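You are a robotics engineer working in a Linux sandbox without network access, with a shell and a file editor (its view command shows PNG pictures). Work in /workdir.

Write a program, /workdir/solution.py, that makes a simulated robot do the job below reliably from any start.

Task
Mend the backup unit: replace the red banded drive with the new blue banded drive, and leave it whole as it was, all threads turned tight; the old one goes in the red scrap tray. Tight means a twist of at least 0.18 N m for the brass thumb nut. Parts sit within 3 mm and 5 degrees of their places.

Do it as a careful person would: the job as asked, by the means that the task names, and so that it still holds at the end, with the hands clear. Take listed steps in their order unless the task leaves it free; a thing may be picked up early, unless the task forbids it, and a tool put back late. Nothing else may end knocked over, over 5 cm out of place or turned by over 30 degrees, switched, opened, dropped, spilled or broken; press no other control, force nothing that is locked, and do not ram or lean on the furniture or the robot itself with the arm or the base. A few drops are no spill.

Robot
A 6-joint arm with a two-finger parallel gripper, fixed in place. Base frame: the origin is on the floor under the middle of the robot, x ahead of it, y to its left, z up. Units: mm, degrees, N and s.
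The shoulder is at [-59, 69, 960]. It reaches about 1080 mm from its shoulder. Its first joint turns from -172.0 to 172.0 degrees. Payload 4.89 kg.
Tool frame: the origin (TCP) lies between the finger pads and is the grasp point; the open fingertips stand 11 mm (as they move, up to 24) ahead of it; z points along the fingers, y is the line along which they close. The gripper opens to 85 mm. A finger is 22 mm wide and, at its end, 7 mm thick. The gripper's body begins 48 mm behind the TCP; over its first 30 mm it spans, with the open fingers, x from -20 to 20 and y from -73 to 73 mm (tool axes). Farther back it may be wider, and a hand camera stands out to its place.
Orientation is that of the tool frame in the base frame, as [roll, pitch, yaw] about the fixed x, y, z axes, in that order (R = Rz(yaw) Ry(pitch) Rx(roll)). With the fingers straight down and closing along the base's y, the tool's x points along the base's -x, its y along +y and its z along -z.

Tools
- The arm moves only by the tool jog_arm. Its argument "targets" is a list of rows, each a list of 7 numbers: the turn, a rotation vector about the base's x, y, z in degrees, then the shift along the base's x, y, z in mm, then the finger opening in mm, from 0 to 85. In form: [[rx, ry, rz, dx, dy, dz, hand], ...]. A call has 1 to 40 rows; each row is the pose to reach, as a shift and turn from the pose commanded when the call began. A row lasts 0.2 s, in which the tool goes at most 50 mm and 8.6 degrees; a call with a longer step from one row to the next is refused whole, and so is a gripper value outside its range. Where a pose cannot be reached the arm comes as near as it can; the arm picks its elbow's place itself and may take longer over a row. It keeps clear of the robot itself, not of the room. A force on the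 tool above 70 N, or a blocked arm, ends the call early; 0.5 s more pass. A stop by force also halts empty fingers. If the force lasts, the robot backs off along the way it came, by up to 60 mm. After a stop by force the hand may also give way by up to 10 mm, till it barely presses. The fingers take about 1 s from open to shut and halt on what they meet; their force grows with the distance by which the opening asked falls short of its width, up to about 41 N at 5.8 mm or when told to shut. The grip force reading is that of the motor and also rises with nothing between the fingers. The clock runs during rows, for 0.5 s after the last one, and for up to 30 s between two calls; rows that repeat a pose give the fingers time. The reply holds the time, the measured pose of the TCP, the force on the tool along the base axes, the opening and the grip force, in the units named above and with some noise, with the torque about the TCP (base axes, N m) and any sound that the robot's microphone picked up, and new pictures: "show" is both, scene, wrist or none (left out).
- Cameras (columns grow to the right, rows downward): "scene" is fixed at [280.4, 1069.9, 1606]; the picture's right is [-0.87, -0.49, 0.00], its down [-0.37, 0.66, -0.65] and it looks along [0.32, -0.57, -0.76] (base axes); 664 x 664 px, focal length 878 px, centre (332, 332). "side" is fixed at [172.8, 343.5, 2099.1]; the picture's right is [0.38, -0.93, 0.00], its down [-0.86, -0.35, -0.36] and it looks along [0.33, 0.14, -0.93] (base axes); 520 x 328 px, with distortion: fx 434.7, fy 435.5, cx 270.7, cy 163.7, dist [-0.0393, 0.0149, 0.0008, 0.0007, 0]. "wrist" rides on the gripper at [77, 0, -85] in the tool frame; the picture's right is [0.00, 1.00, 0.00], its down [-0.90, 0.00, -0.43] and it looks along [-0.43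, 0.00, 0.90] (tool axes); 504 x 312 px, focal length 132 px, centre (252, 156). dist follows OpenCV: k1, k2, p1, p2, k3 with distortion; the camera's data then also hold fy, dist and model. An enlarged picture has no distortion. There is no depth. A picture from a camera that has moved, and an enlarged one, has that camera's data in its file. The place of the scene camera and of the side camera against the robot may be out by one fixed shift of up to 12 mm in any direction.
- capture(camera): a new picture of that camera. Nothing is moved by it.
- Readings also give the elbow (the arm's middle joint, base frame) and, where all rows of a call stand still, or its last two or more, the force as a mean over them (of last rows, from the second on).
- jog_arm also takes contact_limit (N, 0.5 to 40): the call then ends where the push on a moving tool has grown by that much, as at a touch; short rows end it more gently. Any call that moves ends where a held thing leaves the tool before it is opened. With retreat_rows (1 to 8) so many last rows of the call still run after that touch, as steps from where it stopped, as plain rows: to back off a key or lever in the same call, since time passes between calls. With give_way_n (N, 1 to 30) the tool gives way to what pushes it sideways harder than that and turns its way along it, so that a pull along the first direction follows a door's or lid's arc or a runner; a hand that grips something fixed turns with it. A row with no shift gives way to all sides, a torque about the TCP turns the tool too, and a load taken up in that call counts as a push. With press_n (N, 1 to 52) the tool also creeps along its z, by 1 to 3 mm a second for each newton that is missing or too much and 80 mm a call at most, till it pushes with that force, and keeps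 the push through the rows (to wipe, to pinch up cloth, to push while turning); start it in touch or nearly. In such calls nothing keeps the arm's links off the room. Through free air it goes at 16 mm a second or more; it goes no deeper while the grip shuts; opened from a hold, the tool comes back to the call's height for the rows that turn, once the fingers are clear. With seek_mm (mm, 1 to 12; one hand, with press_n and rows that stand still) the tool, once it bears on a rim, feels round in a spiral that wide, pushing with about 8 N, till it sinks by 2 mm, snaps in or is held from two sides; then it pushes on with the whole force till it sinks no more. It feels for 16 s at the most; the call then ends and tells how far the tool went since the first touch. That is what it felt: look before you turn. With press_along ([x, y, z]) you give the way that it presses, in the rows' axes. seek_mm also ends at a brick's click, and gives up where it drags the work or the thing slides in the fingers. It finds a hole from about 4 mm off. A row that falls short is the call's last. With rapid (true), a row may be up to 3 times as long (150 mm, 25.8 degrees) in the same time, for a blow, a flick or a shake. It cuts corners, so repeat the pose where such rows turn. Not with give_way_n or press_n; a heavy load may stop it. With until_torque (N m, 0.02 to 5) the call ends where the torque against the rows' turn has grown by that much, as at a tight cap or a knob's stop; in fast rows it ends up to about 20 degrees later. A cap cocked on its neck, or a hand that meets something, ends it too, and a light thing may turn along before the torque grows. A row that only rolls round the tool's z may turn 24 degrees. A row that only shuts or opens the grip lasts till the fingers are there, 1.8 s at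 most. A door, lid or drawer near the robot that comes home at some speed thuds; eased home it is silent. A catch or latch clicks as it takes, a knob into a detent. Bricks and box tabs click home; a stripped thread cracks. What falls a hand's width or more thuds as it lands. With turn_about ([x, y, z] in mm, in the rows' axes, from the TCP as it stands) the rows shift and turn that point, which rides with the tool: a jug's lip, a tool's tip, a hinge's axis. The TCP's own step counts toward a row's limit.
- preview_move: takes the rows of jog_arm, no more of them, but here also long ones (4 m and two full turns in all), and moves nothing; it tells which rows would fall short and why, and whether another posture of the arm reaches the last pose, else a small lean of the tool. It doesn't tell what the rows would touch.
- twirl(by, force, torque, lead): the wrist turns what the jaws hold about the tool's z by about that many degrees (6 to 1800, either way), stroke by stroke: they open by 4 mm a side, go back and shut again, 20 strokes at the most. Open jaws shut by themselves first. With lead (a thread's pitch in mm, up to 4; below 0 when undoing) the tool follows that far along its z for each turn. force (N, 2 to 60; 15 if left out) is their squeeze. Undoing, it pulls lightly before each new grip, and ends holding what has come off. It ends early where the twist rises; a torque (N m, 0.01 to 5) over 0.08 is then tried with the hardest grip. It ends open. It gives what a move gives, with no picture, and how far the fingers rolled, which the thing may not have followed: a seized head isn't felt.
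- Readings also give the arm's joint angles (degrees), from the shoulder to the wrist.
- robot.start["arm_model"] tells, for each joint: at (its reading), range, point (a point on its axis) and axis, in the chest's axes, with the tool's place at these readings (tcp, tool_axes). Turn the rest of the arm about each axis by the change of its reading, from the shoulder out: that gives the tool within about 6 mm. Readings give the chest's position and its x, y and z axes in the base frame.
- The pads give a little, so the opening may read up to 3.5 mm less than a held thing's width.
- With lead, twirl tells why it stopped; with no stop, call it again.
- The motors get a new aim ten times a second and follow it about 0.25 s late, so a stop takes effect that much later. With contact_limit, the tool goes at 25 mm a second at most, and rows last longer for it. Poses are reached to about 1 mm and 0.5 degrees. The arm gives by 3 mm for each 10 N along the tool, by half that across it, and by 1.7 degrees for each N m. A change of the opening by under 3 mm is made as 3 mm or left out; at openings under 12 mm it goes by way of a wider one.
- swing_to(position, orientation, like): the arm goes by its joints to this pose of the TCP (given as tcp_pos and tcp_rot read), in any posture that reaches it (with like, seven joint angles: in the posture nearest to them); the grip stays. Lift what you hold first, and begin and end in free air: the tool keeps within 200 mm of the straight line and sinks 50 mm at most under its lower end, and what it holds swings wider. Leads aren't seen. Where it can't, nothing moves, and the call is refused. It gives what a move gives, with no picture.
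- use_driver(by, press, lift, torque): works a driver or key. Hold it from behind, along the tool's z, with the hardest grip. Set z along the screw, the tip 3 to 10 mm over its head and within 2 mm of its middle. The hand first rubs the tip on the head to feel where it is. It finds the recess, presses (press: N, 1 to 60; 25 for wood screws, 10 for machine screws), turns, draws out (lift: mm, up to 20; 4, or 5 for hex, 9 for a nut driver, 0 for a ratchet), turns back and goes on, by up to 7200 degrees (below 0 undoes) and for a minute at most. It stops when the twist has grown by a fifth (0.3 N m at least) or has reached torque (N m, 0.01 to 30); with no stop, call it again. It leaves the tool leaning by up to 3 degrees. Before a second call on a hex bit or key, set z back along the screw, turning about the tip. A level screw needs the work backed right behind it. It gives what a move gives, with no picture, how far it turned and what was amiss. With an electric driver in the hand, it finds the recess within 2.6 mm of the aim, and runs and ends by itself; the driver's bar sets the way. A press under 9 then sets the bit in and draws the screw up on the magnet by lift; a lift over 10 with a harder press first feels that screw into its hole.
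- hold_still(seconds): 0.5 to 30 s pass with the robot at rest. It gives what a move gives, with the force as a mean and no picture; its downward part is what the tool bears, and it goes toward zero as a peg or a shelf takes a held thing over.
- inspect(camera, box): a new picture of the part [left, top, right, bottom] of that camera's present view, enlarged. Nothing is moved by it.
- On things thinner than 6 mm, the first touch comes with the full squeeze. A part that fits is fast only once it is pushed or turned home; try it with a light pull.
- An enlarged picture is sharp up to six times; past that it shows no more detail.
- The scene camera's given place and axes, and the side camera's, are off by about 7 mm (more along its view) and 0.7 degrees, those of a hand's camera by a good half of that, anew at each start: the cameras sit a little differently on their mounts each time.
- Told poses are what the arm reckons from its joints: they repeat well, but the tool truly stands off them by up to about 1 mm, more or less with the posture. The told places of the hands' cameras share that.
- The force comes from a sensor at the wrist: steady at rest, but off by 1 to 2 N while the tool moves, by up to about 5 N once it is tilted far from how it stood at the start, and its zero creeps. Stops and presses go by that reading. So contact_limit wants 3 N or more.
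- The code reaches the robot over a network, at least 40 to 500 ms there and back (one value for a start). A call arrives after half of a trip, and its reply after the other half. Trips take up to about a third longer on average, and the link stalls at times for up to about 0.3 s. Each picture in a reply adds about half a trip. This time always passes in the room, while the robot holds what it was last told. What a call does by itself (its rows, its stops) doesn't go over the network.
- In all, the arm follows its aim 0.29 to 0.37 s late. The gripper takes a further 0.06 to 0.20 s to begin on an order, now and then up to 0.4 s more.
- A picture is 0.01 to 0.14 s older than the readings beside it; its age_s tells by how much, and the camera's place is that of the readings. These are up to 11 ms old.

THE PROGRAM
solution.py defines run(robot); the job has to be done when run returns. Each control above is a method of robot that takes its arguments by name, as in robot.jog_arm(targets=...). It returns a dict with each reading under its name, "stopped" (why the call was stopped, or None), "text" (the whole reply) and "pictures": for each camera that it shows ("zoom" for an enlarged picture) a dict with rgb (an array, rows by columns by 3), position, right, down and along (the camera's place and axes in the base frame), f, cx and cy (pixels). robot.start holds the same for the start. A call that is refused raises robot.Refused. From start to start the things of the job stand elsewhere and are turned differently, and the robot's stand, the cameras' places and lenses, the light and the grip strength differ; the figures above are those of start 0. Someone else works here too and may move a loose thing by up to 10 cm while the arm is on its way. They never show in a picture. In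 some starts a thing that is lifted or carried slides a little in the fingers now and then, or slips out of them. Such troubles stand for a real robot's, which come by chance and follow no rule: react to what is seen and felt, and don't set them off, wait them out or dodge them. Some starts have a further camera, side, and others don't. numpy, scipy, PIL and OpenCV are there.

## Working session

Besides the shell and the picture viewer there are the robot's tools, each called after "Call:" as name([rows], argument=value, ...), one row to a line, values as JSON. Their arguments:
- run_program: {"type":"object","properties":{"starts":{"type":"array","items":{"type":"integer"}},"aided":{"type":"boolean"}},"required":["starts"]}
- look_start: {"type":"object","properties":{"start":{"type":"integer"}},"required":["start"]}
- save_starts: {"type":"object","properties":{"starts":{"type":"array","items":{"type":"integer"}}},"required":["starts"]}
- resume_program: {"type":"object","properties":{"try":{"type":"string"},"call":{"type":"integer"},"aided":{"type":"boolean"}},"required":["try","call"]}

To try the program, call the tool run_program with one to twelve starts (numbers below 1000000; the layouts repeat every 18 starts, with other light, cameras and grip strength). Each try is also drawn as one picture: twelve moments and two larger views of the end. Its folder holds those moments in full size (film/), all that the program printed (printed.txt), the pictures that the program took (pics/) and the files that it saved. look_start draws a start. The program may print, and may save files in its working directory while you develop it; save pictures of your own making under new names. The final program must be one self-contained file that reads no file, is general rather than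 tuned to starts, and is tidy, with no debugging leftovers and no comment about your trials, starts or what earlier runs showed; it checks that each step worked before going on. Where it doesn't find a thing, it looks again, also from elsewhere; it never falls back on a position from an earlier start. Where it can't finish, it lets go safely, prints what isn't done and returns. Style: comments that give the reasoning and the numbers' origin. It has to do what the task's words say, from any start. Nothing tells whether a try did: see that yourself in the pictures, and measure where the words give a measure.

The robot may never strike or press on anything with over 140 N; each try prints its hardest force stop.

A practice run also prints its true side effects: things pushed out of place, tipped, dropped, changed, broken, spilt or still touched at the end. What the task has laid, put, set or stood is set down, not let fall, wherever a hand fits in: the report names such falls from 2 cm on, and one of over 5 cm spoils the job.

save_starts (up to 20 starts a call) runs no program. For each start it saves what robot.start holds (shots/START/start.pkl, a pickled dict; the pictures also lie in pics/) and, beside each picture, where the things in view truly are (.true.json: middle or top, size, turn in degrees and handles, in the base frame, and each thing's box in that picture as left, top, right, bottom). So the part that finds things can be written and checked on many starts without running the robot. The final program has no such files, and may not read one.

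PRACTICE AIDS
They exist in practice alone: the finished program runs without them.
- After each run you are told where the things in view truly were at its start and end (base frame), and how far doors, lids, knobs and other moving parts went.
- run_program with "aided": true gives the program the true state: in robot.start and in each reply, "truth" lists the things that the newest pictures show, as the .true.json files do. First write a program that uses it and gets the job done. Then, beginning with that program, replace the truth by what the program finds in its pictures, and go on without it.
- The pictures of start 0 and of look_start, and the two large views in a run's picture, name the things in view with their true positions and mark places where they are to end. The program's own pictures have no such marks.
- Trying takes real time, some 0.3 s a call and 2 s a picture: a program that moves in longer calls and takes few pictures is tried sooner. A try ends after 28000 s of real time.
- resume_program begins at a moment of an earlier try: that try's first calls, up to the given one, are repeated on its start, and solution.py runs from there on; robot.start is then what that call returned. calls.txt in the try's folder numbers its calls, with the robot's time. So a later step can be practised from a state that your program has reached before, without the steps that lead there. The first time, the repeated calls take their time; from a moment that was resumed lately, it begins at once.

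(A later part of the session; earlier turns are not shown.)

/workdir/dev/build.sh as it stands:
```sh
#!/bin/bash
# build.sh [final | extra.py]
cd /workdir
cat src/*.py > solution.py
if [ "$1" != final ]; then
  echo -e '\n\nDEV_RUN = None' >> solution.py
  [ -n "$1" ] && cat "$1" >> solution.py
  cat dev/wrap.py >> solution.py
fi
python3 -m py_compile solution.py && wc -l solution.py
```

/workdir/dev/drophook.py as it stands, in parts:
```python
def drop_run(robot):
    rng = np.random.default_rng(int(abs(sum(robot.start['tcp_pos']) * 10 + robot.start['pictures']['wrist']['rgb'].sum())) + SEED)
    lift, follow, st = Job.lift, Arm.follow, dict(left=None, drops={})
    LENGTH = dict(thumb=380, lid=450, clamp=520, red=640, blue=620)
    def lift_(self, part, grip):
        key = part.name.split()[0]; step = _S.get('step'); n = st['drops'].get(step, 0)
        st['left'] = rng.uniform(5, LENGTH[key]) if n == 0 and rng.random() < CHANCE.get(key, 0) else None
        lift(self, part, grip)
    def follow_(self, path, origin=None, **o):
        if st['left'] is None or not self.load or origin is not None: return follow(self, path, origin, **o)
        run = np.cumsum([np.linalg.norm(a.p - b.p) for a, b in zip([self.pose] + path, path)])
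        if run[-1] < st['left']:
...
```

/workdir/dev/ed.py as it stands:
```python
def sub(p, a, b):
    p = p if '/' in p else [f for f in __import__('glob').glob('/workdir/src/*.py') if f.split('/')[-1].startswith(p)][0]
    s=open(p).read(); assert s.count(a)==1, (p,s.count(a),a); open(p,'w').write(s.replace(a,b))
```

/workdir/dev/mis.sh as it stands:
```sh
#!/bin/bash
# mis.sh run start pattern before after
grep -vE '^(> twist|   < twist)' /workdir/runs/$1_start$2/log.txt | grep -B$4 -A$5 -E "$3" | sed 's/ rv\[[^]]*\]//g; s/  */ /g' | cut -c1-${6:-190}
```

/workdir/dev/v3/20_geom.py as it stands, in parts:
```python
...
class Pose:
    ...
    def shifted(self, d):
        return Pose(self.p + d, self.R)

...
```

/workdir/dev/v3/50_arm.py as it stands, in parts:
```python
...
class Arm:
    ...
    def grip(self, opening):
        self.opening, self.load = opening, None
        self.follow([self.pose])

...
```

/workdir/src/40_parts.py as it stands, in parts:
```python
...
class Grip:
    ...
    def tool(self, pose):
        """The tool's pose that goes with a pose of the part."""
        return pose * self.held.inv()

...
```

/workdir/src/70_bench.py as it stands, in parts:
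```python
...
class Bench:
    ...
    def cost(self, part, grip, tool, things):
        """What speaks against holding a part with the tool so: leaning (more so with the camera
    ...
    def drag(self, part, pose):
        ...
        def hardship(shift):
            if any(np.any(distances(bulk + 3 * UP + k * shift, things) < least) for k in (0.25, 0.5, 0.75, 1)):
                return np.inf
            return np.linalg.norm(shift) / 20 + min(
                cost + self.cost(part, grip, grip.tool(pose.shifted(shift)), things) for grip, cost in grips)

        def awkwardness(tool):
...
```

View /workdir/dev/a.png

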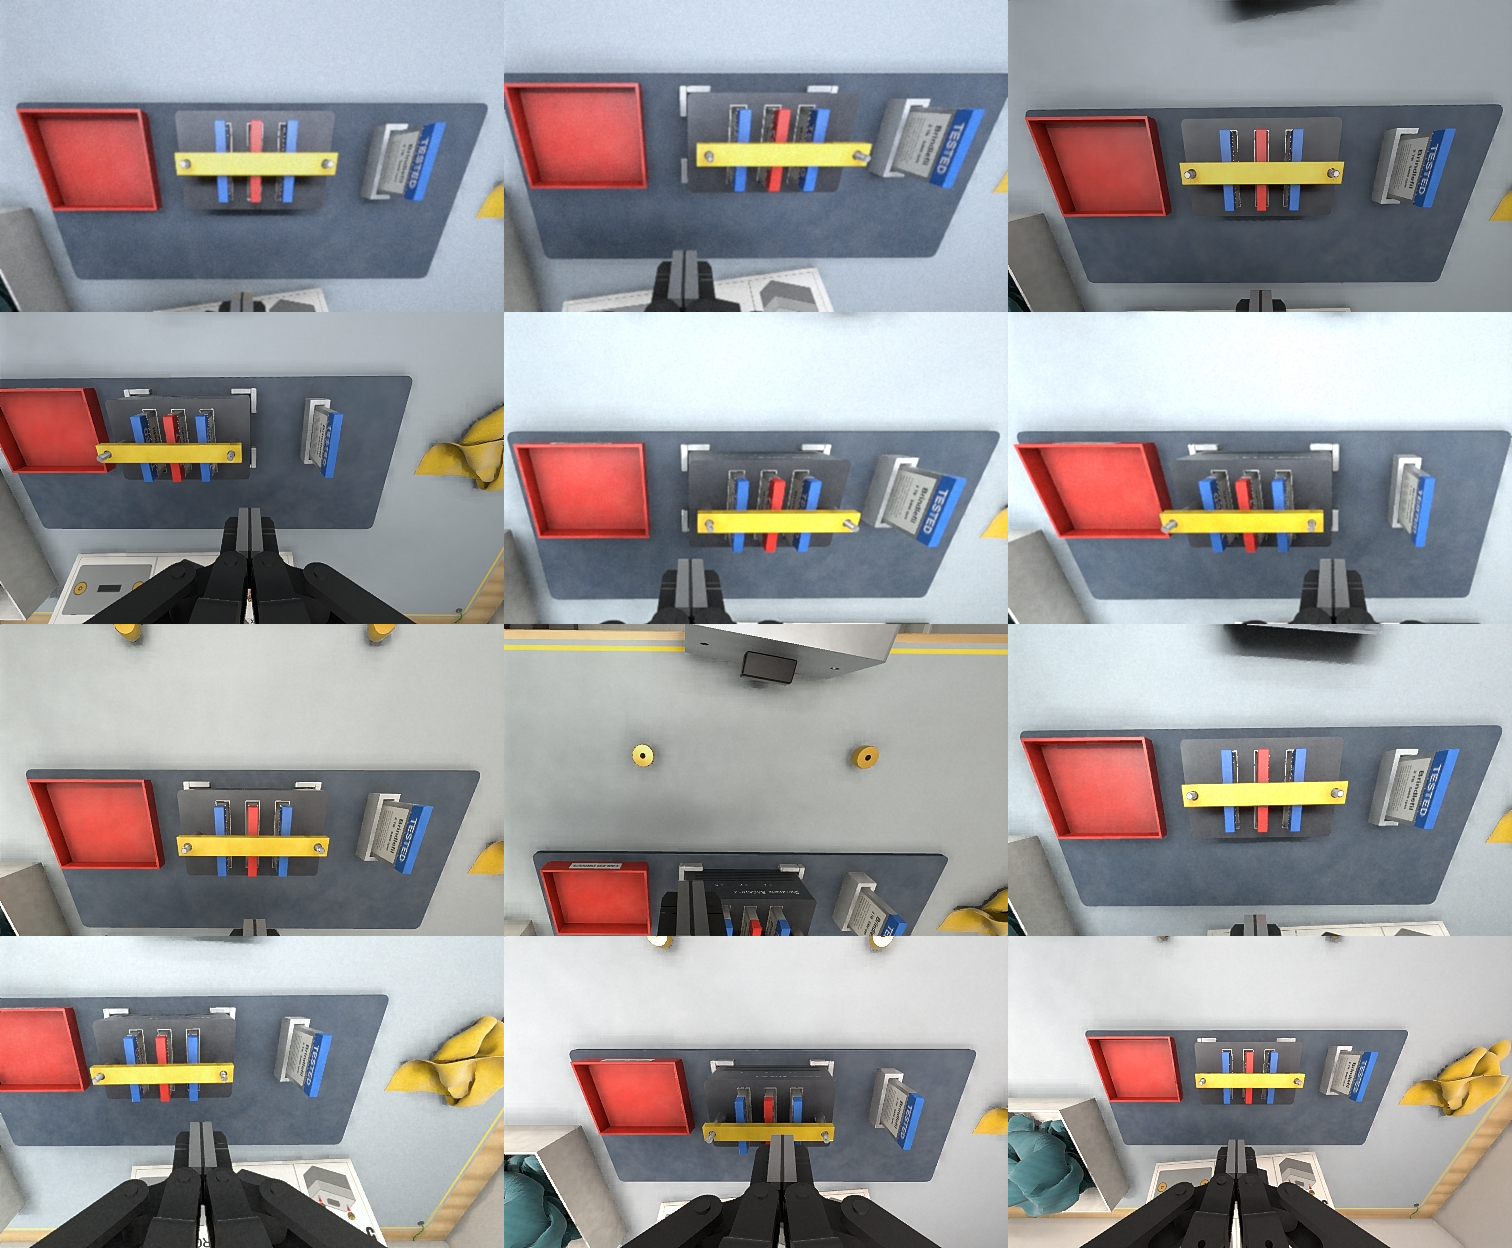

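```bash
cd /workdir && cat > /tmp/e3.py <<'E'
exec(open('/workdir/dev/ed.py').read())
sub('70', '''            return np.linalg.norm(shift) / 20 + min(
                cost + self.cost(part, grip, grip.tool(pose.shifted(shift)), things) for grip, cost in grips)
''', '''            costs = [cost + self.cost(part, grip, grip.tool(pose.shifted(shift)), things) for grip, cost in grips]
            return np.linalg.norm(shift) / 20 + min(costs, default=np.inf)
''')
sub('/workdir/dev/drophook.py', "LENGTH = dict(thumb=380, lid=450, clamp=520, red=640, blue=620)", "LENGTH = dict(thumb=340, lid=450, clamp=400, red=450, blue=400)")
E
python3 /tmp/e3.py; (echo "SEED = 2; CHANCE = dict(thumb=0.5, lid=0, clamp=0.8, red=1, blue=1)"; cat dev/drophook.py) > /tmp/x.py; dev/build.sh /tmp/x.py
```

```text
1939 solution.py
```

Call:
run_program(starts=[0,1,3,4,9,11,12,14,15,16,22,33], aided=true)

```text
start 0: the program ran to its end; ended at 1180 s after 661 calls; force stops 0; side effects: none; picture: runs/023_start0/film.png
truly, at the start (base frame, mm): silver unit lid middle [615.0, 604.0, 859.0], turned -90.0 degrees; blue banded drive middle [615.0, 774.0, 800.0], turned -90.0 degrees; brass thumb nut middle [615.0, 666.0, 883.0], turned -90.0 degrees; brass thumb nut middle [615.0, 542.0, 883.0], turned -90.0 degrees; red scrap tray top [615.0, 399.0, 754.0], turned 90.0 degrees
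truly, at the end (base frame, mm): silver unit lid middle [615.0, 604.0, 858.0], turned -90.0 degrees; blue banded drive middle [615.0, 604.0, 810.0], turned -90.0 degrees; brass thumb nut middle [615.0, 666.0, 883.0], turned 15.0 degrees; brass thumb nut middle [615.0, 542.0, 883.0], turned 17.0 degrees; red banded drive middle [615.0, 395.0, 759.0], turned -67.0 degrees; red scrap tray top [615.0, 399.0, 754.0], turned 90.0 degrees; backup unit middle [615.0, 604.0, 817.0], turned -90.0 degrees; repair parts board middle [670.0, 604.0, 760.0], turned -90.0 degrees; red scrap tray middle [615.0, 399.0, 763.0], turned -90.0 degrees; backup unit leaflet middle [943.0, 535.0, 873.0], turned -81.0 degrees
Trying again: the thumb nut slipped out of the fingers.
Trying again: the clamp bar slipped out of the fingers.
Trying again: the open hand could not get at the clamp bar.
Trying again: the open hand could not get at the clamp bar.
Trying again: the clamp bar slipped out of the fingers.
Trying again: the arm did not get where it was sent.
Trying again: the red banded drive slipped out of the fingers.
Trying again: the arm did not get where it was sent.
Trying again: the clamp bar slipped out of the fingers.
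Trying again: the thumb nut slipped out of the fingers.
The drive is replaced, the unit is closed and both nuts are tight.

start 1: the program ran to its end; ended at 750 s after 421 calls; force stops 0; side effects: none; picture: runs/023_start1/film.png
truly, at the start (base frame, mm): silver unit lid middle [515.0, 654.0, 859.0], turned -90.0 degrees; blue banded drive middle [515.0, 824.0, 800.0], turned -90.0 degrees; brass thumb nut middle [515.0, 716.0, 883.0], turned -90.0 degrees; brass thumb nut middle [515.0, 592.0, 883.0], turned -90.0 degrees; red scrap tray top [515.0, 449.0, 754.0], turned 90.0 degrees
truly, at the end (base frame, mm): yellow clamp bar middle [264.0, 654.0, 745.0], turned -90.0 degrees; silver unit lid middle [303.0, 377.0, 774.0], turned -90.0 degrees; blue banded drive middle [515.0, 686.0, 810.0], turned -90.0 degrees; blue banded drive middle [515.0, 824.0, 800.0], turned -90.0 degrees; blue banded drive middle [515.0, 622.0, 810.0], turned -90.0 degrees; brass thumb nut middle [312.0, 786.0, 750.0], turned 45.0 degrees; brass thumb nut middle [309.0, 522.0, 750.0], turned 33.0 degrees; red banded drive middle [381.0, 523.0, 745.0], turned -84.0 degrees; red scrap tray top [515.0, 449.0, 754.0], turned 90.0 degrees; red scrap tray middle [515.0, 449.0, 763.0], turned -90.0 degrees; backup unit middle [515.0, 654.0, 817.0], turned -90.0 degrees; repair parts board middle [570.0, 654.0, 760.0], turned -90.0 degrees
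Trying again: the thumb nut slipped out of the fingers.
Trying again: the thumb nut is not where it was.
Trying again: the clamp bar slipped out of the fingers.
Trying again: the red banded drive slipped out of the fingers.
Trying again: the open hand could not get at the red banded drive.
Trying again: the open hand could not get at the red banded drive.
Trying again: the open hand could not get at the red banded drive.
Trying again: the open hand could not get at the red banded drive.
Trying again: the open hand could not get at the red banded drive.
Trying again: the open hand could not get at the red banded drive.
Trying again: the open hand could not get at the red banded drive.
Trying again: the open hand could not get at the red banded drive.
Trying again: the red banded drive slipped out of the fingers.
Stopped: the red banded drive slipped out of the fingers. Not done: lay the old drive in the tray; put in the new drive; put back the clamp bar; put back the lid; put back the first nut; put back the second nut; tighten the second nut; tighten the first nut.

start 3: the program ran to its end; ended at 1036 s after 538 calls; force stops 0; side effects: none; picture: runs/023_start3/film.png
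truly, at the start (base frame, mm): silver unit lid middle [515.0, 604.0, 859.0], turned -90.0 degrees; blue banded drive middle [515.0, 774.0, 800.0], turned -90.0 degrees; brass thumb nut middle [515.0, 666.0, 883.0], turned -90.0 degrees; brass thumb nut middle [515.0, 542.0, 883.0], turned -90.0 degrees; red scrap tray top [515.0, 399.0, 754.0], turned 90.0 degrees
truly, at the end (base frame, mm): silver unit lid middle [516.0, 605.0, 858.0], turned -90.0 degrees; blue banded drive middle [515.0, 604.0, 810.0], turned -90.0 degrees; brass thumb nut middle [515.0, 666.0, 883.0], turned 13.0 degrees; brass thumb nut middle [515.0, 542.0, 883.0], turned -78.0 degrees; red banded drive middle [515.0, 401.0, 759.0], turned -68.0 degrees; red scrap tray top [515.0, 399.0, 754.0], turned 90.0 degrees; backup unit middle [515.0, 604.0, 817.0], turned -90.0 degrees; repair parts board middle [570.0, 604.0, 760.0], turned -90.0 degrees; red scrap tray middle [515.0, 399.0, 763.0], turned -90.0 degrees; backup unit leaflet middle [846.0, 511.0, 873.0], turned -92.0 degrees
Trying again: the thumb nut slipped out of the fingers.
Trying again: the red banded drive slipped out of the fingers.
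Trying again: the open hand could not get at the red banded drive.
Trying again: the clamp bar slipped out of the fingers.
Trying again: the thumb nut cannot be brought to its place as it is held.
The drive is replaced, the unit is closed and both nuts are tight.

start 4: the program ran to its end; ended at 1656 s after 823 calls; force stops 0; side effects: none; picture: runs/023_start4/film.png
truly, at the start (base frame, mm): silver unit lid middle [565.0, 704.0, 859.0], turned -90.0 degrees; blue banded drive middle [565.0, 874.0, 800.0], turned -90.0 degrees; brass thumb nut middle [565.0, 766.0, 883.0], turned -90.0 degrees; brass thumb nut middle [565.0, 642.0, 883.0], turned -90.0 degrees; red scrap tray top [565.0, 499.0, 754.0], turned 90.0 degrees
truly, at the end (base frame, mm): silver unit lid middle [566.0, 705.0, 858.0], turned -90.0 degrees; blue banded drive middle [565.0, 704.0, 810.0], turned -90.0 degrees; brass thumb nut middle [565.0, 766.0, 883.0], turned -76.0 degrees; brass thumb nut middle [565.0, 642.0, 883.0], turned -174.0 degrees; red banded drive middle [566.0, 500.0, 759.0], turned 68.0 degrees; red scrap tray top [565.0, 499.0, 754.0], turned 90.0 degrees; backup unit middle [565.0, 704.0, 817.0], turned -90.0 degrees; repair parts board middle [620.0, 704.0, 760.0], turned -90.0 degrees; red scrap tray middle [565.0, 499.0, 763.0], turned -90.0 degrees; backup unit leaflet middle [899.0, 722.0, 873.0], turned -85.0 degrees
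Trying again: the thumb nut slipped out of the fingers.
Trying again: the thumb nut slipped out of the fingers.
Trying again: the clamp bar slipped out of the fingers.
Trying again: the red banded drive slipped out of the fingers.
Trying again: the open hand could not get at the red banded drive.
Trying again: the open hand could not get at the red banded drive.
Trying again: the open hand could not get at the red banded drive.
Trying again: the open hand could not get at the red banded drive.
Trying again: the clamp bar is not where it was.
Trying again: the clamp bar slipped out of the fingers.
Trying again: the thumb nut is not where it was.
The drive is replaced, the unit is closed and both nuts are tight.

start 9: the program ran to its end; ended at 340 s after 199 calls; force stops 0; side effects: backup nut1 on the floor; picture: runs/023_start9/film.png
truly, at the start (base frame, mm): silver unit lid middle [565.0, 654.0, 859.0], turned -90.0 degrees; blue banded drive middle [565.0, 824.0, 800.0], turned -90.0 degrees; brass thumb nut middle [565.0, 716.0, 883.0], turned -90.0 degrees; brass thumb nut middle [565.0, 592.0, 883.0], turned -90.0 degrees; red scrap tray top [565.0, 449.0, 754.0], turned 90.0 degrees
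truly, at the end (base frame, mm): silver unit lid middle [565.0, 654.0, 859.0], turned -90.0 degrees; blue banded drive middle [565.0, 824.0, 800.0], turned -90.0 degrees; brass thumb nut middle [-325.0, 276.0, 10.0], turned -143.0 degrees; brass thumb nut middle [565.0, 592.0, 883.0], turned -90.0 degrees; red scrap tray top [565.0, 449.0, 754.0], turned 90.0 degrees; teal staff t-shirt middle [761.0, 216.0, 796.0], its own corners (two of the hem, then the upper outer ends) [[672.0, 242.0, 746.0], [721.0, 224.0, 745.0], [664.0, 157.0, 759.0], [693.0, 167.0, 745.0]], the middle of its top edge [799.0, 219.0, 840.0], 10% lying open; white washing tub middle [762.0, 217.0, 780.0], turned -90.0 degrees; red scrap tray middle [565.0, 449.0, 763.0], turned -90.0 degrees; backup unit leaflet middle [900.0, 648.0, 873.0], turned -85.0 degrees; backup unit middle [565.0, 654.0, 817.0], turned -90.0 degrees; repair parts board middle [620.0, 654.0, 760.0], turned -90.0 degrees
Trying again: the thumb nut slipped out of the fingers.
Stopped: the thumb nut is not to be found. Not done: take off the first nut; take off the second nut; take off the lid; take off the clamp bar; find the old drive; lay the old drive in the tray; put in the new drive; put back the clamp bar; put back the lid; put back the first nut; put back the second nut; tighten the second nut; tighten the first nut.

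start 11: the program ran to its end; ended at 1031 s after 667 calls; force stops 0; side effects: none; picture: runs/023_start11/film.png
truly, at the start (base frame, mm): silver unit lid middle [565.0, 554.0, 859.0], turned -90.0 degrees; blue banded drive middle [565.0, 724.0, 800.0], turned -90.0 degrees; brass thumb nut middle [565.0, 616.0, 883.0], turned -90.0 degrees; brass thumb nut middle [565.0, 492.0, 883.0], turned -90.0 degrees; red scrap tray top [565.0, 349.0, 754.0], turned 90.0 degrees; teal staff t-shirt middle [761.0, 116.0, 796.0], its own corners (two of the hem, then the upper outer ends) [[672.0, 142.0, 746.0], [721.0, 124.0, 745.0], [664.0, 57.0, 759.0], [693.0, 67.0, 745.0]], the middle of its top edge [799.0, 119.0, 840.0], 10% lying open; red scrap tray middle [565.0, 349.0, 763.0], turned -90.0 degrees; white washing tub middle [762.0, 117.0, 780.0], turned -90.0 degrees; white plug middle [452.0, -4.0, 744.0], turned 0.0 degrees; mini computer middle [595.0, -89.0, 770.0], turned -90.0 degrees
truly, at the end (base frame, mm): yellow clamp bar middle [313.0, 554.0, 745.0], turned -90.0 degrees; silver unit lid middle [345.0, 277.0, 774.0], turned -88.0 degrees; blue banded drive middle [565.0, 585.0, 815.0], turned -90.0 degrees; blue banded drive middle [481.0, 136.0, 745.0], turned 90.0 degrees; blue banded drive middle [566.0, 522.0, 817.0], turned -90.0 degrees; brass thumb nut middle [362.0, 686.0, 750.0], turned 14.0 degrees; brass thumb nut middle [360.0, 422.0, 750.0], turned 47.0 degrees; red banded drive middle [566.0, 351.0, 759.0], turned -72.0 degrees; red scrap tray top [565.0, 349.0, 754.0], turned 90.0 degrees; backup unit middle [567.0, 553.0, 823.0], turned -90.0 degrees; repair parts board middle [620.0, 554.0, 760.0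], turned -90.0 degrees; backup unit leaflet middle [890.0, 587.0, 873.0], turned -85.0 degrees; yellow cloth middle [597.0, 999.0, 758.0], its own corners [[510.0, 1055.0, 743.0], [546.0, 990.0, 740.0], [642.0, 903.0, 741.0], [601.0, 1050.0, 741.0]], 22% lying open; red scrap tray middle [565.0, 349.0, 763.0], turned -90.0 degrees
Trying again: the thumb nut slipped out of the fingers.
Trying again: the clamp bar slipped out of the fingers.
Trying again: the red banded drive slipped out of the fingers.
Trying again: the blue banded drive does not go into its place.
Trying again: something lies where the blue banded drive is to go.
Trying again: the open hand could not get at the blue banded drive.
Trying again: the arm did not get where it was sent.
Trying again: the arm did not get where it was sent.
Stopped: the blue banded drive is not to be found. Not done: put in the new drive; put back the clamp bar; put back the lid; put back the first nut; put back the second nut; tighten the second nut; tighten the first nut.

start 12: the program ran to its end; ended at 1054 s after 490 calls; force stops 0; side effects: none; picture: runs/023_start12/film.png
truly, at the start (base frame, mm): silver unit lid middle [515.0, 704.0, 859.0], turned -90.0 degrees; blue banded drive middle [515.0, 874.0, 800.0], turned -90.0 degrees; brass thumb nut middle [515.0, 766.0, 883.0], turned -90.0 degrees; brass thumb nut middle [515.0, 642.0, 883.0], turned -90.0 degrees; red scrap tray top [515.0, 499.0, 754.0], turned 90.0 degrees; black plug middle [350.0, 146.0, 745.0], turned 0.0 degrees; blue plug middle [298.0, 148.0, 746.0], turned 0.0 degrees; white plug middle [402.0, 146.0, 744.0], turned 0.0 degrees; red plug middle [246.0, 146.0, 745.0], turned 0.0 degrees; red scrap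 tray middle [515.0, 499.0, 763.0], turned -90.0 degrees
truly, at the end (base frame, mm): yellow clamp bar middle [264.0, 691.0, 745.0], turned -90.0 degrees; silver unit lid middle [303.0, 428.0, 774.0], turned -90.0 degrees; blue banded drive middle [515.0, 736.0, 810.0], turned -90.0 degrees; blue banded drive middle [392.0, 875.0, 775.0], turned -88.0 degrees; blue banded drive middle [515.0, 672.0, 810.0], turned -90.0 degrees; brass thumb nut middle [299.0, 814.0, 750.0], turned 131.0 degrees; brass thumb nut middle [311.0, 572.0, 750.0], turned 47.0 degrees; red banded drive middle [515.0, 497.0, 759.0], turned 110.0 degrees; red scrap tray top [515.0, 499.0, 754.0], turned 90.0 degrees; red scrap tray middle [515.0, 499.0, 763.0], turned -90.0 degrees; teal staff t-shirt middle [711.0, 266.0, 796.0], its own corners (two of the hem, then the upper outer ends) [[622.0, 292.0, 746.0], [671.0, 274.0, 745.0], [614.0, 207.0, 759.0], [643.0, 217.0, 745.0]], the middle of its top edge [749.0, 269.0, 840.0], 10% lying open; backup unit middle [515.0, 704.0, 817.0], turned -90.0 degrees; white washing tub middle [712.0, 267.0, 780.0], turned -90.0 degrees; white plug middle [402.0, 146.0, 744.0], turned 0.0 degrees; repair parts board middle [570.0, 704.0, 760.0], turned -90.0 degrees; black plug middle [350.0, 146.0, 745.0], turned 0.0 degrees
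Trying again: the clamp bar slipped out of the fingers.
Trying again: the clamp bar is not where it was.
Trying again: the red banded drive slipped out of the fingers.
Trying again: the blue banded drive slipped out of the fingers.
Trying again: the open hand could not get at the blue banded drive.
Stopped: the blue banded drive is not to be found. Not done: put in the new drive; put back the clamp bar; put back the lid; put back the first nut; put back the second nut; tighten the second nut; tighten the first nut.

start 14: the program ran to its end; ended at 1310 s after 644 calls; force stops 0; side effects: none; picture: runs/023_start14/film.png
truly, at the start (base frame, mm): silver unit lid middle [565.0, 604.0, 859.0], turned -90.0 degrees; blue banded drive middle [565.0, 774.0, 800.0], turned -90.0 degrees; brass thumb nut middle [565.0, 666.0, 883.0], turned -90.0 degrees; brass thumb nut middle [565.0, 542.0, 883.0], turned -90.0 degrees; red scrap tray top [565.0, 399.0, 754.0], turned 90.0 degrees; red scrap tray middle [565.0, 399.0, 763.0], turned -90.0 degrees; white plug middle [452.0, 46.0, 744.0], turned 0.0 degrees; black plug middle [400.0, 46.0, 745.0], turned 0.0 degrees; blue plug middle [348.0, 48.0, 746.0], turned 0.0 degrees
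truly, at the end (base frame, mm): silver unit lid middle [565.0, 605.0, 858.0], turned -90.0 degrees; blue banded drive middle [565.0, 604.0, 810.0], turned -90.0 degrees; brass thumb nut middle [565.0, 666.0, 883.0], turned -20.0 degrees; brass thumb nut middle [565.0, 542.0, 883.0], turned 17.0 degrees; red banded drive middle [565.0, 401.0, 759.0], turned -112.0 degrees; red scrap tray top [565.0, 399.0, 754.0], turned 90.0 degrees; backup unit middle [565.0, 604.0, 817.0], turned -90.0 degrees; repair parts board middle [620.0, 604.0, 760.0], turned -90.0 degrees; red scrap tray middle [565.0, 399.0, 763.0], turned -90.0 degrees; backup unit leaflet middle [881.0, 587.0, 873.0], turned -85.0 degrees
Trying again: the thumb nut slipped out of the fingers.
Trying again: the red banded drive slipped out of the fingers.
Trying again: the clamp bar slipped out of the fingers.
Trying again: the thumb nut slipped out of the fingers.
The drive is replaced, the unit is closed and both nuts are tight.

start 15: the program ran to its end; ended at 1287 s after 636 calls; force stops 0; side effects: none; picture: runs/023_start15/film.png
truly, at the start (base frame, mm): silver unit lid middle [615.0, 654.0, 859.0], turned -90.0 degrees; blue banded drive middle [615.0, 824.0, 800.0], turned -90.0 degrees; brass thumb nut middle [615.0, 716.0, 883.0], turned -90.0 degrees; brass thumb nut middle [615.0, 592.0, 883.0], turned -90.0 degrees; red scrap tray top [615.0, 449.0, 754.0], turned 90.0 degrees
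truly, at the end (base frame, mm): silver unit lid middle [616.0, 654.0, 858.0], turned -90.0 degrees; blue banded drive middle [615.0, 654.0, 810.0], turned -90.0 degrees; brass thumb nut middle [615.0, 716.0, 883.0], turned -172.0 degrees; brass thumb nut middle [615.0, 592.0, 883.0], turned 12.0 degrees; red banded drive middle [615.0, 449.0, 759.0], turned -112.0 degrees; red scrap tray top [615.0, 449.0, 754.0], turned 90.0 degrees; backup unit middle [615.0, 654.0, 817.0], turned -90.0 degrees; repair parts board middle [670.0, 654.0, 760.0], turned -90.0 degrees; red scrap tray middle [615.0, 449.0, 763.0], turned -90.0 degrees; backup unit leaflet middle [962.0, 703.0, 873.0], turned -88.0 degrees
Trying again: the thumb nut slipped out of the fingers.
Trying again: the thumb nut slipped out of the fingers.
Trying again: the clamp bar slipped out of the fingers.
Trying again: the red banded drive slipped out of the fingers.
Trying again: the arm did not get where it was sent.
Trying again: the clamp bar slipped out of the fingers.
Trying again: the open hand could not get at the clamp bar.
The drive is replaced, the unit is closed and both nuts are tight.

start 16: the program ran to its end; ended at 1961 s after 1064 calls; force stops 0; side effects: none; picture: runs/023_start16/film.png
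truly, at the start (base frame, mm): silver unit lid middle [615.0, 654.0, 859.0], turned -90.0 degrees; blue banded drive middle [615.0, 824.0, 800.0], turned -90.0 degrees; brass thumb nut middle [615.0, 716.0, 883.0], turned -90.0 degrees; brass thumb nut middle [615.0, 592.0, 883.0], turned -90.0 degrees; red scrap tray top [615.0, 449.0, 754.0], turned 90.0 degrees
truly, at the end (base frame, mm): silver unit lid middle [615.0, 655.0, 858.0], turned -90.0 degrees; blue banded drive middle [615.0, 654.0, 810.0], turned -90.0 degrees; brass thumb nut middle [615.0, 716.0, 883.0], turned -63.0 degrees; brass thumb nut middle [615.0, 592.0, 883.0], turned 9.0 degrees; red banded drive middle [615.0, 447.0, 759.0], turned -66.0 degrees; red scrap tray top [615.0, 449.0, 754.0], turned 90.0 degrees; backup unit middle [615.0, 654.0, 817.0], turned -90.0 degrees; repair parts board middle [670.0, 654.0, 760.0], turned -90.0 degrees; red scrap tray middle [615.0, 449.0, 763.0], turned -90.0 degrees; backup unit leaflet middle [943.0, 605.0, 873.0], turned -89.0 degrees
Trying again: the thumb nut does not come free.
Trying again: the clamp bar slipped out of the fingers.
Trying again: the arm did not get where it was sent.
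Trying again: the red banded drive slipped out of the fingers.
Trying again: the clamp bar slipped out of the fingers.
Trying again: the thumb nut is not where it was.
Trying again: the thumb nut does not go down.
Trying again: the thumb nut does not go down.
Trying again: the thumb nut does not go down.
Trying again: the thumb nut does not go down.
Trying again: the thumb nut slipped out of the fingers.
Trying again: the thumb nut does not get tight.
The drive is replaced, the unit is closed and both nuts are tight.

start 22: the program ran to its end; ended at 1221 s after 752 calls; force stops 0; side effects: none; picture: runs/023_start22/film.png
truly, at the start (base frame, mm): silver unit lid middle [565.0, 704.0, 859.0], turned -90.0 degrees; blue banded drive middle [565.0, 874.0, 800.0], turned -90.0 degrees; brass thumb nut middle [565.0, 766.0, 883.0], turned -90.0 degrees; brass thumb nut middle [565.0, 642.0, 883.0], turned -90.0 degrees; red scrap tray top [565.0, 499.0, 754.0], turned 90.0 degrees; black plug middle [400.0, 146.0, 745.0], turned 0.0 degrees; white plug middle [452.0, 146.0, 744.0], turned 0.0 degrees; blue plug middle [348.0, 148.0, 746.0], turned 0.0 degrees; red plug middle [296.0, 146.0, 745.0], turned 0.0 degrees; mini computer middle [595.0, 61.0, 770.0], turned -90.0 degrees
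truly, at the end (base frame, mm): silver unit lid middle [565.0, 704.0, 859.0], turned -90.0 degrees; blue banded drive middle [565.0, 704.0, 810.0], turned -90.0 degrees; brass thumb nut middle [345.0, 800.0, 750.0], turned 14.0 degrees; brass thumb nut middle [360.0, 571.0, 750.0], turned 48.0 degrees; red banded drive middle [565.0, 500.0, 759.0], turned 69.0 degrees; red scrap tray top [565.0, 499.0, 754.0], turned 90.0 degrees; backup unit middle [565.0, 704.0, 817.0], turned -90.0 degrees; repair parts board middle [620.0, 704.0, 760.0], turned -90.0 degrees
Trying again: the clamp bar slipped out of the fingers.
Trying again: the red banded drive slipped out of the fingers.
Trying again: the open hand could not get at the red banded drive.
Trying again: the open hand could not get at the red banded drive.
Trying again: the open hand could not get at the red banded drive.
Trying again: the open hand could not get at the red banded drive.
Trying again: the open hand could not get at the red banded drive.
Trying again: the clamp bar is not where it was.
Trying again: the thumb nut cannot be brought to its place as it is held.
Trying again: the thumb nut cannot be brought to its place as it is held.
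Trying again: the thumb nut cannot be brought to its place as it is held.
Trying again: the thumb nut cannot be brought to its place as it is held.
Trying again: the thumb nut cannot be brought to its place as it is held.
Trying again: the thumb nut cannot be brought to its place as it is held.
Trying again: the thumb nut cannot be brought to its place as it is held.
Trying again: the thumb nut cannot be brought to its place as it is held.
Trying again: the thumb nut cannot be brought to its place as it is held.
Trying again: the thumb nut cannot be brought to its place as it is held.
Stopped: the thumb nut cannot be brought to its place as it is held. Not done: put back the first nut; put back the second nut; tighten the second nut; tighten the first nut.

start 33: the program ran to its end; ended at 577 s after 295 calls; force stops 0; side effects: none; picture: runs/023_start33/film.png
truly, at the start (base frame, mm): silver unit lid middle [615.0, 654.0, 859.0], turned -90.0 degrees; blue banded drive middle [615.0, 824.0, 800.0], turned -90.0 degrees; brass thumb nut middle [615.0, 716.0, 883.0], turned -90.0 degrees; brass thumb nut middle [615.0, 592.0, 883.0], turned -90.0 degrees; red scrap tray top [615.0, 449.0, 754.0], turned 90.0 degrees; red scrap tray middle [615.0, 449.0, 763.0], turned -90.0 degrees; white plug middle [502.0, 96.0, 744.0], turned 0.0 degrees; black plug middle [450.0, 96.0, 745.0], turned 0.0 degrees
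truly, at the end (base frame, mm): yellow clamp bar middle [364.0, 654.0, 745.0], turned -90.0 degrees; silver unit lid middle [400.0, 378.0, 774.0], turned -90.0 degrees; blue banded drive middle [615.0, 686.0, 810.0], turned -90.0 degrees; blue banded drive middle [615.0, 824.0, 800.0], turned -90.0 degrees; blue banded drive middle [615.0, 622.0, 810.0], turned -90.0 degrees; brass thumb nut middle [410.0, 772.0, 750.0], turned -133.0 degrees; brass thumb nut middle [411.0, 522.0, 750.0], turned 48.0 degrees; red banded drive middle [515.0, 529.0, 764.0], turned 138.0 degrees; red scrap tray top [615.0, 449.0, 754.0], turned 90.0 degrees; backup unit middle [615.0, 654.0, 817.0], turned -90.0 degrees; repair parts board middle [670.0, 654.0, 760.0], turned -90.0 degrees; red scrap tray middle [615.0, 449.0, 763.0], turned -90.0 degrees
Trying again: the red banded drive slipped out of the fingers.
Trying again: the scrap tray is not to be found.
Trying again: the scrap tray is not to be found.
Trying again: the scrap tray is not to be found.
Trying again: the scrap tray is not to be found.
Trying again: the scrap tray is not to be found.
Trying again: the scrap tray is not to be found.
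Trying again: the scrap tray is not to be found.
Trying again: the scrap tray is not to be found.
Trying again: the scrap tray is not to be found.
Stopped: the scrap tray is not to be found. Not done: lay the old drive in the tray; put in the new drive; put back the clamp bar; put back the lid; put back the first nut; put back the second nut; tighten the second nut; tighten the first nut.
```

```bash
cd /workdir; dev/mis.sh 023 22 "cannot be brought" 14 0 | head -36; echo ....; dev/mis.sh 023 3 "cannot be brought" 14 0 | grep -v "#" | head -30
```

```text
 < confirm [344.8 799. 760.5] yaw 87.9 tilt 0.0 TRUE [344.0, 799.0, 750.0] y2.0 t0 | [360.0, 571.0, 750.0] y48.0 t0
 #557 t975.1 [344.3 797.2 793.1] [179.9, -5.3, 88.3] F [-0.6 1. 1.9] Mz 0.01 w 44.5 
 fit69 share 1.00 moved [ 0.1 -0.5 -0.5] -> [344.9 798.5 760. ] yaw 87.9 tilt 0.0 (0.0s)
 < confirm [344.9 798.5 760. ] yaw 87.9 tilt 0.0 TRUE [344.0, 799.0, 750.0] y2.0 t0 | [360.0, 571.0, 750.0] y48.0 t0
 #560 t977.5 [345.5 797.8 789. ] [-179.9, -4.6, 87.8] F [-1. 0.3 1.5] Mz 0.00 w 44.5 
 #561 t979.2 [344.7 796.5 767.6] [-180.0, -5.1, 87.8] F [-0.2 0.3 1.7] Mz 0.02 w 44.5 
 #562 t980.7 [344.7 796.3 767.4] [-180.0, -5.0, 87.8] F [-0.2 0.4 1.7] Mz 0.01 w 25.5 
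> lift thumb nut []
 #563 t982.2 [344.9 796.2 783.4] [-180.0, -5.0, 87.8] F [-0.3 -0.1 0.3] Mz -0.01 w 25.5 
 fit70 share 0.91 moved [-0.2 0. 0. ] -> [-0.8 0. 8. ] yaw 180.0 tilt 0.4 (0.1s)
 < in_hand held [1.4 0. 7.7] at [345. 798.3 776. ] yaw 87.8 tilt 0.4 TRUE [344.0, 799.0, 766.0] y2.0 t0 | [360.0, 571.0, 750.0] y48.0 t0
> seat thumb nut [12.0]
> bring thumb nut [917.7]
 < choose None
!! Mishap the thumb nut cannot be brought to its place as it is held
--
 < confirm [346.5 800.6 760.3] yaw 89.9 tilt 0.0 TRUE [346.0, 800.0, 750.0] y4.0 t0 | [360.0, 571.0, 750.0] y48.0 t0
 #577 t1000.4 [346.1 798.8 793.3] [179.9, -5.1, 89.8] F [-1. 0.4 2.1] Mz 0.01 w 44.5 
 fit72 share 0.96 moved [ 0. -0.3 -0.6] -> [346.6 800.3 759.8] yaw 89.9 tilt 0.0 (0.0s)
 < confirm [346.6 800.3 759.8] yaw 89.9 tilt 0.0 TRUE [346.0, 800.0, 750.0] y4.0 t0 | [360.0, 571.0, 750.0] y48.0 t0
 #580 t1002.7 [347.3 799.5 789.6] [-179.7, -4.9, 90.3] F [-0.8 0.9 2.1] Mz 0.01 w 44.5 
 #581 t1004.4 [346. 798.9 766.4] [179.9, -5.1, 89.8] F [-0.9 0.5 1.9] Mz 0.01 w 44.5 
 #582 t1006.0 [345.9 798.9 766.2] [179.9, -5.1, 89.8] F [-0.7 0.6 2.2] Mz 0.02 w 25.5 
> lift thumb nut []
 #583 t1007.5 [346.4 799. 782.6] [179.9, -5.1, 89.8] F [-0.9 0.8 0.8] Mz -0.02 w 25.5 
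 fit73 share 0.98 moved [-1.1 -0. 1.6] -> [-1.1 -0. 10.6] yaw 180.0 tilt 2.0 (0.1s)
 < in_hand held [ 2.1 -0. 5.2] at [346.4 801.4 777.4] yaw 89.8 tilt 2.0 TRUE [346.0, 800.0, 766.0] y5.0 t0 | [360.0, 571.0, 750.0] y48.0 t0
> seat thumb nut [12.0]
> bring thumb nut [917.7]
 < choose None
!! Mishap the thumb nut cannot be brought to its place as it is held
--
 < confirm [345.9 798.9 760.5] yaw 89.9 tilt 0.0 TRUE [345.0, 799.0, 750.0] y5.0 t0 | [360.0, 571.0, 750.0] y48.0 t0
 #597 t1025.6 [346. 798.1 792.5] [179.7, -4.9, 90.2] F [-1. 0.7 1.6] Mz 0.01 w 44.5 
 fit75 share 0.99 moved [-0. -0.2 -0.6] -> [345.8 798.7 759.9] yaw 89.9 tilt 0.0 (0.1s)
 < confirm [345.8 798.7 759.9] yaw 89.9 tilt 0.0 TRUE [345.0, 799.0, 750.0] y5.0 t0 | [360.0, 571.0, 750.0] y48.0 t0
....
 < confirm [299.1 468.9 751.7] yaw -90.3 tilt 90.0 TRUE [515.0, 666.0, 883.0] y28.0 t0 | [309.0, 469.0, 753.0] y-90.0 t90
 fit67 share 0.86 moved [ 0.1 -0.4 0.5] -> [299.2 468.5 752.1] yaw -90.5 tilt 90.0 (0.0s)
 < confirm [299.2 468.5 752.1] yaw -90.5 tilt 90.0 TRUE [515.0, 666.0, 883.0] y28.0 t0 | [309.0, 469.0, 753.0] y-90.0 t90
> lift thumb nut []
 fit68 share 0.84 moved [-2.2 -0.1 0.4] -> [-10.5 -0.1 -3.6] yaw -101.8 tilt 96.9 (0.1s)
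 < in_hand held [ 9.9 -0.1 10.8] at [297.2 468.4 768.4] yaw -102.2 tilt 96.9 TRUE [515.0, 666.0, 883.0] y28.0 t0 | [309.0, 469.0, 768.0] y-90.0 t90
> seat thumb nut [12.0]
> bring thumb nut [916.7]
 < choose None
!! Mishap the thumb nut cannot be brought to its place as it is held
```

```bash
cd /workdir && dev/mis.sh 023 16 "does not come free" 14 0 150 | head -20; echo; grep -n -E "^!!|^DROP|^> (refit_nut|tighten)|< nut_height" runs/023_start16/log.txt | tail -42 | cut -c1-110 | tr '\n' ';'
```

```text
 #77 t200.3 [618.1 712.6 911. ] [-179.9, 20.0, -49.6] F [-0.5 3.3 -2.1] Mz 0.14 w 25.2 
 #78 t201.3 [618.4 712.2 914.2] [-179.8, 19.9, -49.6] F [ 0.7 1.8 -1.7] Mz 0.12 w 25.2 
 #79 t204.2 [612.2 712.2 913.9] [179.9, 19.7, -127.6] F [ 0.7 0.8 -0.9] Mz 0.03 w 25.2 
> lift thumb nut []
DROP thumb nut at [62.3 -0.4 11.2] low -9
 #80 t205.7 [612.2 712.1 913.9] [179.9, 19.7, -127.6] F [ 0.8 0.8 -0.7] Mz 0.04 w 38.5 
 #81 t207.2 [612.2 712.1 913.9] [179.9, 19.7, -127.6] F [ 0.8 0.8 -0.6] Mz 0.03 w 38.5 
 #82 t208.7 [611.9 712.4 914. ] [179.8, 19.7, -127.6] F [ 0.2 1.2 -0.5] Mz 0.05 w 25.2 
DROP MISSED
 #83 t209.9 [611.9 712.5 913.9] [179.9, 19.7, -127.6] F [ 0.5 1. -0.5] Mz 0.02 w 25.2 stopped in row 3: the force on the tool 
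 #84 t210.8 [611.9 712.5 913.9] [179.9, 19.7, -127.6] F [ 0.4 1. -0.4] Mz 0.04 w 25.2 
> release thumb nut []
 #85 t212.0 [612.3 711.4 914.3] [179.9, 19.7, -127.6] F [ 0.5 0.9 -0.5] Mz 0.01 w 34.5 
 #86 t213.1 [612.4 711.7 954.6] [179.9, 19.7, -127.6] F [ 1. 0.6 -0.8] Mz 0.04 w 34.5 
!! Mishap the thumb nut does not come free

630:   < nut_height 5.96;643:   < nut_height 5.65;654:   < nut_height 5.2;667:   < nut_height 4.71;668:!! Mishap the thumb nut does not go down;672:> refit_nut thumb nut [62.0];678:   < nut_height 4.64;747:   < nut_height 5.73;760:   < nut_height 5.41;772:   < nut_height 4.67;783:   < nut_height 3.57;784:!! Mishap the thumb nut does not go down;788:> refit_nut thumb nut [62.0];794:   < nut_height 4.36;865:   < nut_height 5.68;878:   < nut_height 5.52;891:   < nut_height 5.0;902:   < nut_height 4.45;903:!! Mishap the thumb nut does not go down;907:> refit_nut thumb nut [62.0];913:   < nut_height 4.94;982:   < nut_height 5.54;995:   < nut_height 5.16;1010:   < nut_height 4.28;1021:   < nut_height 3.6;1022:!! Mishap the thumb nut does not go down;1026:> refit_nut thumb nut [62.0];1032:   < nut_height 3.85;1109:   < nut_height 5.5;1124:   < nut_height 4.88;1137:   < nut_height 4.12;1168:   < nut_height 0.01;1169:> refit_nut thumb nut [-62.0];1190:DROP thumb nut at [-90.   97.8 -35.5] low -56;1194:!! Mishap the thumb nut slipped out of the fingers;1197:> refit_nut thumb nut [-62.0];1253:   < nut_height 5.62;1278:   < nut_height 0.0;1279:> tighten thumb nut [-62.0];1297:> tighten thumb nut [62.0];1327:!! Mishap the thumb nut does not get tight;1331:> tighten thumb nut [62.0];
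```

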